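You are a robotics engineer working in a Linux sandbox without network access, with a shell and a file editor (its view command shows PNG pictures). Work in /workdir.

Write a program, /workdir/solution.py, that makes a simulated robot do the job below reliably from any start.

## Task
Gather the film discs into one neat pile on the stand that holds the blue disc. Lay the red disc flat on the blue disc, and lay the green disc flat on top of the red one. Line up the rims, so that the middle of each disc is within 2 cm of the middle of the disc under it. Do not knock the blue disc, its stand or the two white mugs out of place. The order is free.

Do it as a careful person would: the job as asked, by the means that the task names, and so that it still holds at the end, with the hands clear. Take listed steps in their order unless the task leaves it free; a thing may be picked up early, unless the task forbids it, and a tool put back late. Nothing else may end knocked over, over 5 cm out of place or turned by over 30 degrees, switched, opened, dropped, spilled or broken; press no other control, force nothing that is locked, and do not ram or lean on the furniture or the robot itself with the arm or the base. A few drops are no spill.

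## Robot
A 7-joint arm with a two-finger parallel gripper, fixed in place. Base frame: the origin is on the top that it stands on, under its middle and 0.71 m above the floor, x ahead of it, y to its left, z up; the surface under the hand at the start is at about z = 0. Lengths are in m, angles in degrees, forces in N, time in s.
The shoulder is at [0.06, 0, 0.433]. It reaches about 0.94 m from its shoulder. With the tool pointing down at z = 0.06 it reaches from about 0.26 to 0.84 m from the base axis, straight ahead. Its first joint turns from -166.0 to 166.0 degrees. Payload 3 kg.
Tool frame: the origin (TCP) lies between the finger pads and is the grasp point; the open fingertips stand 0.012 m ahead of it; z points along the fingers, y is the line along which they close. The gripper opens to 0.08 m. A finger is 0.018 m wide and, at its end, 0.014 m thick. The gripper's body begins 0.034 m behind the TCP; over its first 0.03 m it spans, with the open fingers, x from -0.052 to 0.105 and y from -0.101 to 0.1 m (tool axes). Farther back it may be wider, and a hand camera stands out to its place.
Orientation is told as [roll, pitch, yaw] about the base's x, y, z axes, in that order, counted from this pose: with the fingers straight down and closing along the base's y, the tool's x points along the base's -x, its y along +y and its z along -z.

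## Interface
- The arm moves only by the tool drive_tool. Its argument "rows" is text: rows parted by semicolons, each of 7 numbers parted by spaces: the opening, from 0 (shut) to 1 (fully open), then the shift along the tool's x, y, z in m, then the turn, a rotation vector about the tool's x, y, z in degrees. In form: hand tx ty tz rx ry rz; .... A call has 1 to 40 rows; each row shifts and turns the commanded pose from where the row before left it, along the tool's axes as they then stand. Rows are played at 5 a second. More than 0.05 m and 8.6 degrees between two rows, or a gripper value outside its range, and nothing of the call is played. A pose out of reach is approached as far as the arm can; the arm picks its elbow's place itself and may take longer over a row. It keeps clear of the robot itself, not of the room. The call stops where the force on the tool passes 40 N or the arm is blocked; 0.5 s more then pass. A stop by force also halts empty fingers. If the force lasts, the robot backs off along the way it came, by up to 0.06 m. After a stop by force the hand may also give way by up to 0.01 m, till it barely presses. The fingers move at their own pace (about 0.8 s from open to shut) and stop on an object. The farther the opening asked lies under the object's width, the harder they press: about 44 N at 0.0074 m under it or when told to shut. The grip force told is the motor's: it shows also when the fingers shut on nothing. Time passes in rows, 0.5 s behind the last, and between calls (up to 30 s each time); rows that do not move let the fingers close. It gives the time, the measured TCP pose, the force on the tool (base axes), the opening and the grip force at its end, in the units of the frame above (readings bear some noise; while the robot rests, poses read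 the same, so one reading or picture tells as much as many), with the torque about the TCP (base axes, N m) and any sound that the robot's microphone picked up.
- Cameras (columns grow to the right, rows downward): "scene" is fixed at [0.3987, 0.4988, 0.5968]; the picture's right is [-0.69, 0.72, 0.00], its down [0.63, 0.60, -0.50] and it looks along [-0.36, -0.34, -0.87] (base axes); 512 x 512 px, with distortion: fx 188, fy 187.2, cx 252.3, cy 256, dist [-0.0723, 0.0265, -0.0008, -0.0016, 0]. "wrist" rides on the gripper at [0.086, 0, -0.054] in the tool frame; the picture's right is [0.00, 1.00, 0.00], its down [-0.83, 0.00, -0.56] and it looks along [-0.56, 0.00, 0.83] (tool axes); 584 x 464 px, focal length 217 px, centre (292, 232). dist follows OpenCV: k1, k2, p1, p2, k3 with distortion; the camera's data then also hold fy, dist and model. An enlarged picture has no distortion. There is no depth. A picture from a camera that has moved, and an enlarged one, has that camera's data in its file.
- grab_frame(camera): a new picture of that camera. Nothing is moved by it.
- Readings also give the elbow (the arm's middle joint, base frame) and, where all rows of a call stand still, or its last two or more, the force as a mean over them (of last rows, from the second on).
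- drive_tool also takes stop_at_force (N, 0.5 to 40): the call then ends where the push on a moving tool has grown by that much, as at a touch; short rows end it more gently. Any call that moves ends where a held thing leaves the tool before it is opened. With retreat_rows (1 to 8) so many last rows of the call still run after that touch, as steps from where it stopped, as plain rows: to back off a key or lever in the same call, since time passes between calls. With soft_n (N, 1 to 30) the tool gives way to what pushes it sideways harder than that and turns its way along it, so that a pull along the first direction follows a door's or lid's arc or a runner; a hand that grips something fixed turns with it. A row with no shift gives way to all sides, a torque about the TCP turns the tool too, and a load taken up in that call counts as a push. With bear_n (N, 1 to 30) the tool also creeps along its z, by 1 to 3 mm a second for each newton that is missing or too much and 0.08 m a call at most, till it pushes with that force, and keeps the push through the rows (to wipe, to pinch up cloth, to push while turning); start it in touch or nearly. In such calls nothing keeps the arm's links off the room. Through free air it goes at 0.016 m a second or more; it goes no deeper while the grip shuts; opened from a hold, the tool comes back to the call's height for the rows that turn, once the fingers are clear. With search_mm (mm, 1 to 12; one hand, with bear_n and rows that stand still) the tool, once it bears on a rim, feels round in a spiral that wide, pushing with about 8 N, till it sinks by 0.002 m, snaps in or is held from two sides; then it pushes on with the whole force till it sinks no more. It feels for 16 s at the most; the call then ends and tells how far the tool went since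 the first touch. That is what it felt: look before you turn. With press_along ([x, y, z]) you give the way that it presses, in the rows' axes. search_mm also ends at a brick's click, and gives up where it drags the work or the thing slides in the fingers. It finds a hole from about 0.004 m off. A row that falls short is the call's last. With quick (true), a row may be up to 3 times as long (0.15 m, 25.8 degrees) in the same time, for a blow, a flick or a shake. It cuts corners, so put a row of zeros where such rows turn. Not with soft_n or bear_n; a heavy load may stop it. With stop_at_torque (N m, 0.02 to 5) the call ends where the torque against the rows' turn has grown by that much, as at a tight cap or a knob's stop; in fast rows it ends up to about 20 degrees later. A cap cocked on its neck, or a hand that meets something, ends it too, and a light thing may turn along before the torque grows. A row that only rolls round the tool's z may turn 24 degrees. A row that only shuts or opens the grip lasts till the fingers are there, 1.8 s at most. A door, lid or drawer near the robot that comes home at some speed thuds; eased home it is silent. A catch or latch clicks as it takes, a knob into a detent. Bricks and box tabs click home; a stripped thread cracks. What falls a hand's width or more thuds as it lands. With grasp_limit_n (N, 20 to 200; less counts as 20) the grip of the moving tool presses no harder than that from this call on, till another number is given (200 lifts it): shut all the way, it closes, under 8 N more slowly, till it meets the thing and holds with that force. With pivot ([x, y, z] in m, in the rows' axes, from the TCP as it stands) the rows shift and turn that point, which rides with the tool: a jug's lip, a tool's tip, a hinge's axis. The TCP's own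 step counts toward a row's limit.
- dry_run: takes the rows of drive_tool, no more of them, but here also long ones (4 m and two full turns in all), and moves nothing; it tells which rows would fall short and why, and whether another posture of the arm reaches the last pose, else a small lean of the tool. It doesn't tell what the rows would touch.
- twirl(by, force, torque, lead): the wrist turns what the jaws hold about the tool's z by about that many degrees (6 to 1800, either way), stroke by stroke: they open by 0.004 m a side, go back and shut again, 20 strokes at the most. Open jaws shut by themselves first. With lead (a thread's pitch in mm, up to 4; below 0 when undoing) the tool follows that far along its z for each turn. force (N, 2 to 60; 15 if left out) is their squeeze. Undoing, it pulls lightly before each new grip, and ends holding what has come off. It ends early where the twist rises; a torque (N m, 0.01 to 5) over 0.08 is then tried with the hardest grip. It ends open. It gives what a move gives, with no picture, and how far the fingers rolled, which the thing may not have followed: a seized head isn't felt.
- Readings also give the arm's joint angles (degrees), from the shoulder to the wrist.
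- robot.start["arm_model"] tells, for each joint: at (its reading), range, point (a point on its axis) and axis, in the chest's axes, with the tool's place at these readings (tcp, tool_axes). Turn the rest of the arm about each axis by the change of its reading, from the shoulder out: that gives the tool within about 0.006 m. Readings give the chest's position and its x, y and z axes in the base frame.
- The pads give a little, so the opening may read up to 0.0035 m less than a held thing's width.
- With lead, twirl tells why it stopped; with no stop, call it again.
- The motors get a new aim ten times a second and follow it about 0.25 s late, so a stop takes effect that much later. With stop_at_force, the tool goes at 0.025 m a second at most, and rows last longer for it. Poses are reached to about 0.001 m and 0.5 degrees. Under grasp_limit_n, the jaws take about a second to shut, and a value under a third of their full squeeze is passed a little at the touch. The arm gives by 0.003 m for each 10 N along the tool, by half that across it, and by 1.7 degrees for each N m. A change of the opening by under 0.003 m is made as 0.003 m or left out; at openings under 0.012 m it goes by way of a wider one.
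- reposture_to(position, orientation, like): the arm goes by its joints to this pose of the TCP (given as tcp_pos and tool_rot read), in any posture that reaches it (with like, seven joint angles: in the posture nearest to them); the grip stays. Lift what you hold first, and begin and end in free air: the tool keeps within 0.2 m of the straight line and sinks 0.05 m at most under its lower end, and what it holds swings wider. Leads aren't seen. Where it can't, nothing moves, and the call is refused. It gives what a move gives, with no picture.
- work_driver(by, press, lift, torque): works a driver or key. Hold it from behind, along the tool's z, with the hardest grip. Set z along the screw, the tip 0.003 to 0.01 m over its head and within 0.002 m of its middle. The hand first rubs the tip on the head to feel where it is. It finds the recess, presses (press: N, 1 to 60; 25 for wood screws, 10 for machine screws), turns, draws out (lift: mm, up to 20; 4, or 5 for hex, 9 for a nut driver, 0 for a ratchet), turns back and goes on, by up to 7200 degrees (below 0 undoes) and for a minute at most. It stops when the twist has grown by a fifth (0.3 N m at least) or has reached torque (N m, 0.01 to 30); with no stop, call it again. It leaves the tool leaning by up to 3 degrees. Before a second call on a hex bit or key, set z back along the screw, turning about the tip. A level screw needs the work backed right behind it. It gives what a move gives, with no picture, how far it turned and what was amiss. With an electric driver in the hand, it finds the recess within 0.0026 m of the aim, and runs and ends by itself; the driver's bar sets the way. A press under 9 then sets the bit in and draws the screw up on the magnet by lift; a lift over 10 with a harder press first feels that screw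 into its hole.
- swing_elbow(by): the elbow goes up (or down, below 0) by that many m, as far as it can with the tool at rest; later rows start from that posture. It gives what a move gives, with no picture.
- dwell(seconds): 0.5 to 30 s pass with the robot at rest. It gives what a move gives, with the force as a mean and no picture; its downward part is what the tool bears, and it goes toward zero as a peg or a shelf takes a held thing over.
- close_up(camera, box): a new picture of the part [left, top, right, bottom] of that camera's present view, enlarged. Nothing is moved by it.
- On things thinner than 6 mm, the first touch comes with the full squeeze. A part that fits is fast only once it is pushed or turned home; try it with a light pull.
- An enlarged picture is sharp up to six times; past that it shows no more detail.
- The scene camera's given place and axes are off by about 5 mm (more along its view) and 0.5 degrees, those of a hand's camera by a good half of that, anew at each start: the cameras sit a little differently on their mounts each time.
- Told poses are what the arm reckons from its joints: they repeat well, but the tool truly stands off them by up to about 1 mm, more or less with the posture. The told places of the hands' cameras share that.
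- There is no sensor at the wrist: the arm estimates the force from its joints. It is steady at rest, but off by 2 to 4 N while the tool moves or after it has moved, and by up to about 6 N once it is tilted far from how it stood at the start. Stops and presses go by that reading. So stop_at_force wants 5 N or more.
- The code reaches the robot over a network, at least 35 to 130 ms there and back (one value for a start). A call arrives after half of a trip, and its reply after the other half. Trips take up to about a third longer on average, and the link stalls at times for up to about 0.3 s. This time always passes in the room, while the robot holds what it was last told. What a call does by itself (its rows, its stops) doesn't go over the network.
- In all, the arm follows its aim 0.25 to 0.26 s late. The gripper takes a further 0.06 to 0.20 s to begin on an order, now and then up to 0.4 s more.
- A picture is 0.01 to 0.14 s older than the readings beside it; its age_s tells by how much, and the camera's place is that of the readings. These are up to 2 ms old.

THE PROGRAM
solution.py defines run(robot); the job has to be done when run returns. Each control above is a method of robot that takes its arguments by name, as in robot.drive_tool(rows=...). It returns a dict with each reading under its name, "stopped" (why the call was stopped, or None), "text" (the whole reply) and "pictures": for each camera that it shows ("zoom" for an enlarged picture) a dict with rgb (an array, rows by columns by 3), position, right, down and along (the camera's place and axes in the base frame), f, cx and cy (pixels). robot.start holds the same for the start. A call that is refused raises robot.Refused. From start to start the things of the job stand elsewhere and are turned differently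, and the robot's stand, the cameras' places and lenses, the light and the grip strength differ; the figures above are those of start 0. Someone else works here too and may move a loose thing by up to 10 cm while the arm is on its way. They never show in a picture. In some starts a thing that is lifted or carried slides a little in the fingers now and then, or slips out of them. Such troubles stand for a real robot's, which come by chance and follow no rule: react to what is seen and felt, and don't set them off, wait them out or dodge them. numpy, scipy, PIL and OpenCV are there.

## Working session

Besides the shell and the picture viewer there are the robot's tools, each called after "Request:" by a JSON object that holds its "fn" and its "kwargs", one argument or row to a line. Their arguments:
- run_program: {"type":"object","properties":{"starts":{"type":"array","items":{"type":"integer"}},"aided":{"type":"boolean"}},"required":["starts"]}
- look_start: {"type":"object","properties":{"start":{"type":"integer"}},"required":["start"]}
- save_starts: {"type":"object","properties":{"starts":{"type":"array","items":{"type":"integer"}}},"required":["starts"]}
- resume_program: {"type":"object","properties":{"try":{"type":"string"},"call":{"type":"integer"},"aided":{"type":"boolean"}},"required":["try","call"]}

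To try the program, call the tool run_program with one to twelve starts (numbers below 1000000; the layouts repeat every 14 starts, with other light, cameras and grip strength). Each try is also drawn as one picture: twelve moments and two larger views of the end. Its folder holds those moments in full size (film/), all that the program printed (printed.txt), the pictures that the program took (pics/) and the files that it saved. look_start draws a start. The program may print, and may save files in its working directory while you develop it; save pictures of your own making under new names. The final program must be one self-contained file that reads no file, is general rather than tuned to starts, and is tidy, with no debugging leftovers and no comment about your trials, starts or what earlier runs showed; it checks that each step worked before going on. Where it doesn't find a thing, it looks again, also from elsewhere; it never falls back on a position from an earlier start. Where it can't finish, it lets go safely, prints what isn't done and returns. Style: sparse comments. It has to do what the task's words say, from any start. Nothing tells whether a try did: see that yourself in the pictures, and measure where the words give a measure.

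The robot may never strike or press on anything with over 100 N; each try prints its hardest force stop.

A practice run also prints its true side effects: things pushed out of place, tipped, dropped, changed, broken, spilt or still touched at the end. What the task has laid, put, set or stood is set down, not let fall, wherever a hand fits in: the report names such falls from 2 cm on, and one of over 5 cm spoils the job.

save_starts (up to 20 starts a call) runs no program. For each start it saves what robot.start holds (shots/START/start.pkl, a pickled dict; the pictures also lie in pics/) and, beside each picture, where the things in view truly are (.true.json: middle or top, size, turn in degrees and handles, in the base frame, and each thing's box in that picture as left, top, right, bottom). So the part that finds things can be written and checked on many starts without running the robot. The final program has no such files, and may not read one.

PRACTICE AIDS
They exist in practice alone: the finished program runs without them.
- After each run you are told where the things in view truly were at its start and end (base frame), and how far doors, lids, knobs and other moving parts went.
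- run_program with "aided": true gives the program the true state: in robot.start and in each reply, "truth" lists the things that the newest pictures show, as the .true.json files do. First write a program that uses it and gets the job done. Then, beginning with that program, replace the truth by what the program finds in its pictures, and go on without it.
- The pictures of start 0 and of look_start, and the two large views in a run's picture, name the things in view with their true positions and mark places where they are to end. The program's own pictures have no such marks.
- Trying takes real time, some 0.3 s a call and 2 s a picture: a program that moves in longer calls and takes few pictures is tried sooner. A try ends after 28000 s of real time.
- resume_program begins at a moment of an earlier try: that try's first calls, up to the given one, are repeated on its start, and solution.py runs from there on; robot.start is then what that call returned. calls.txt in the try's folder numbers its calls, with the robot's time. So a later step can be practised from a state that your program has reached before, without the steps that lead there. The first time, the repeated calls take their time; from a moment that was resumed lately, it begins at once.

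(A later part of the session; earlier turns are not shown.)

View /workdir/tmp.png

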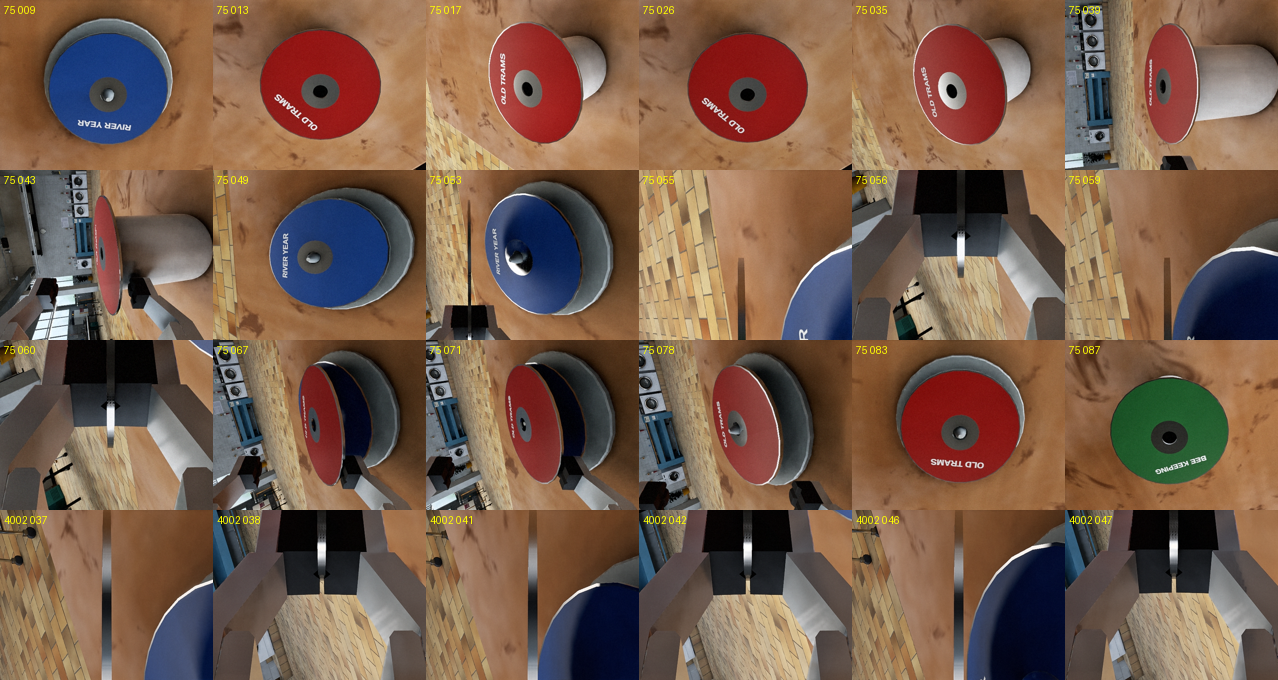

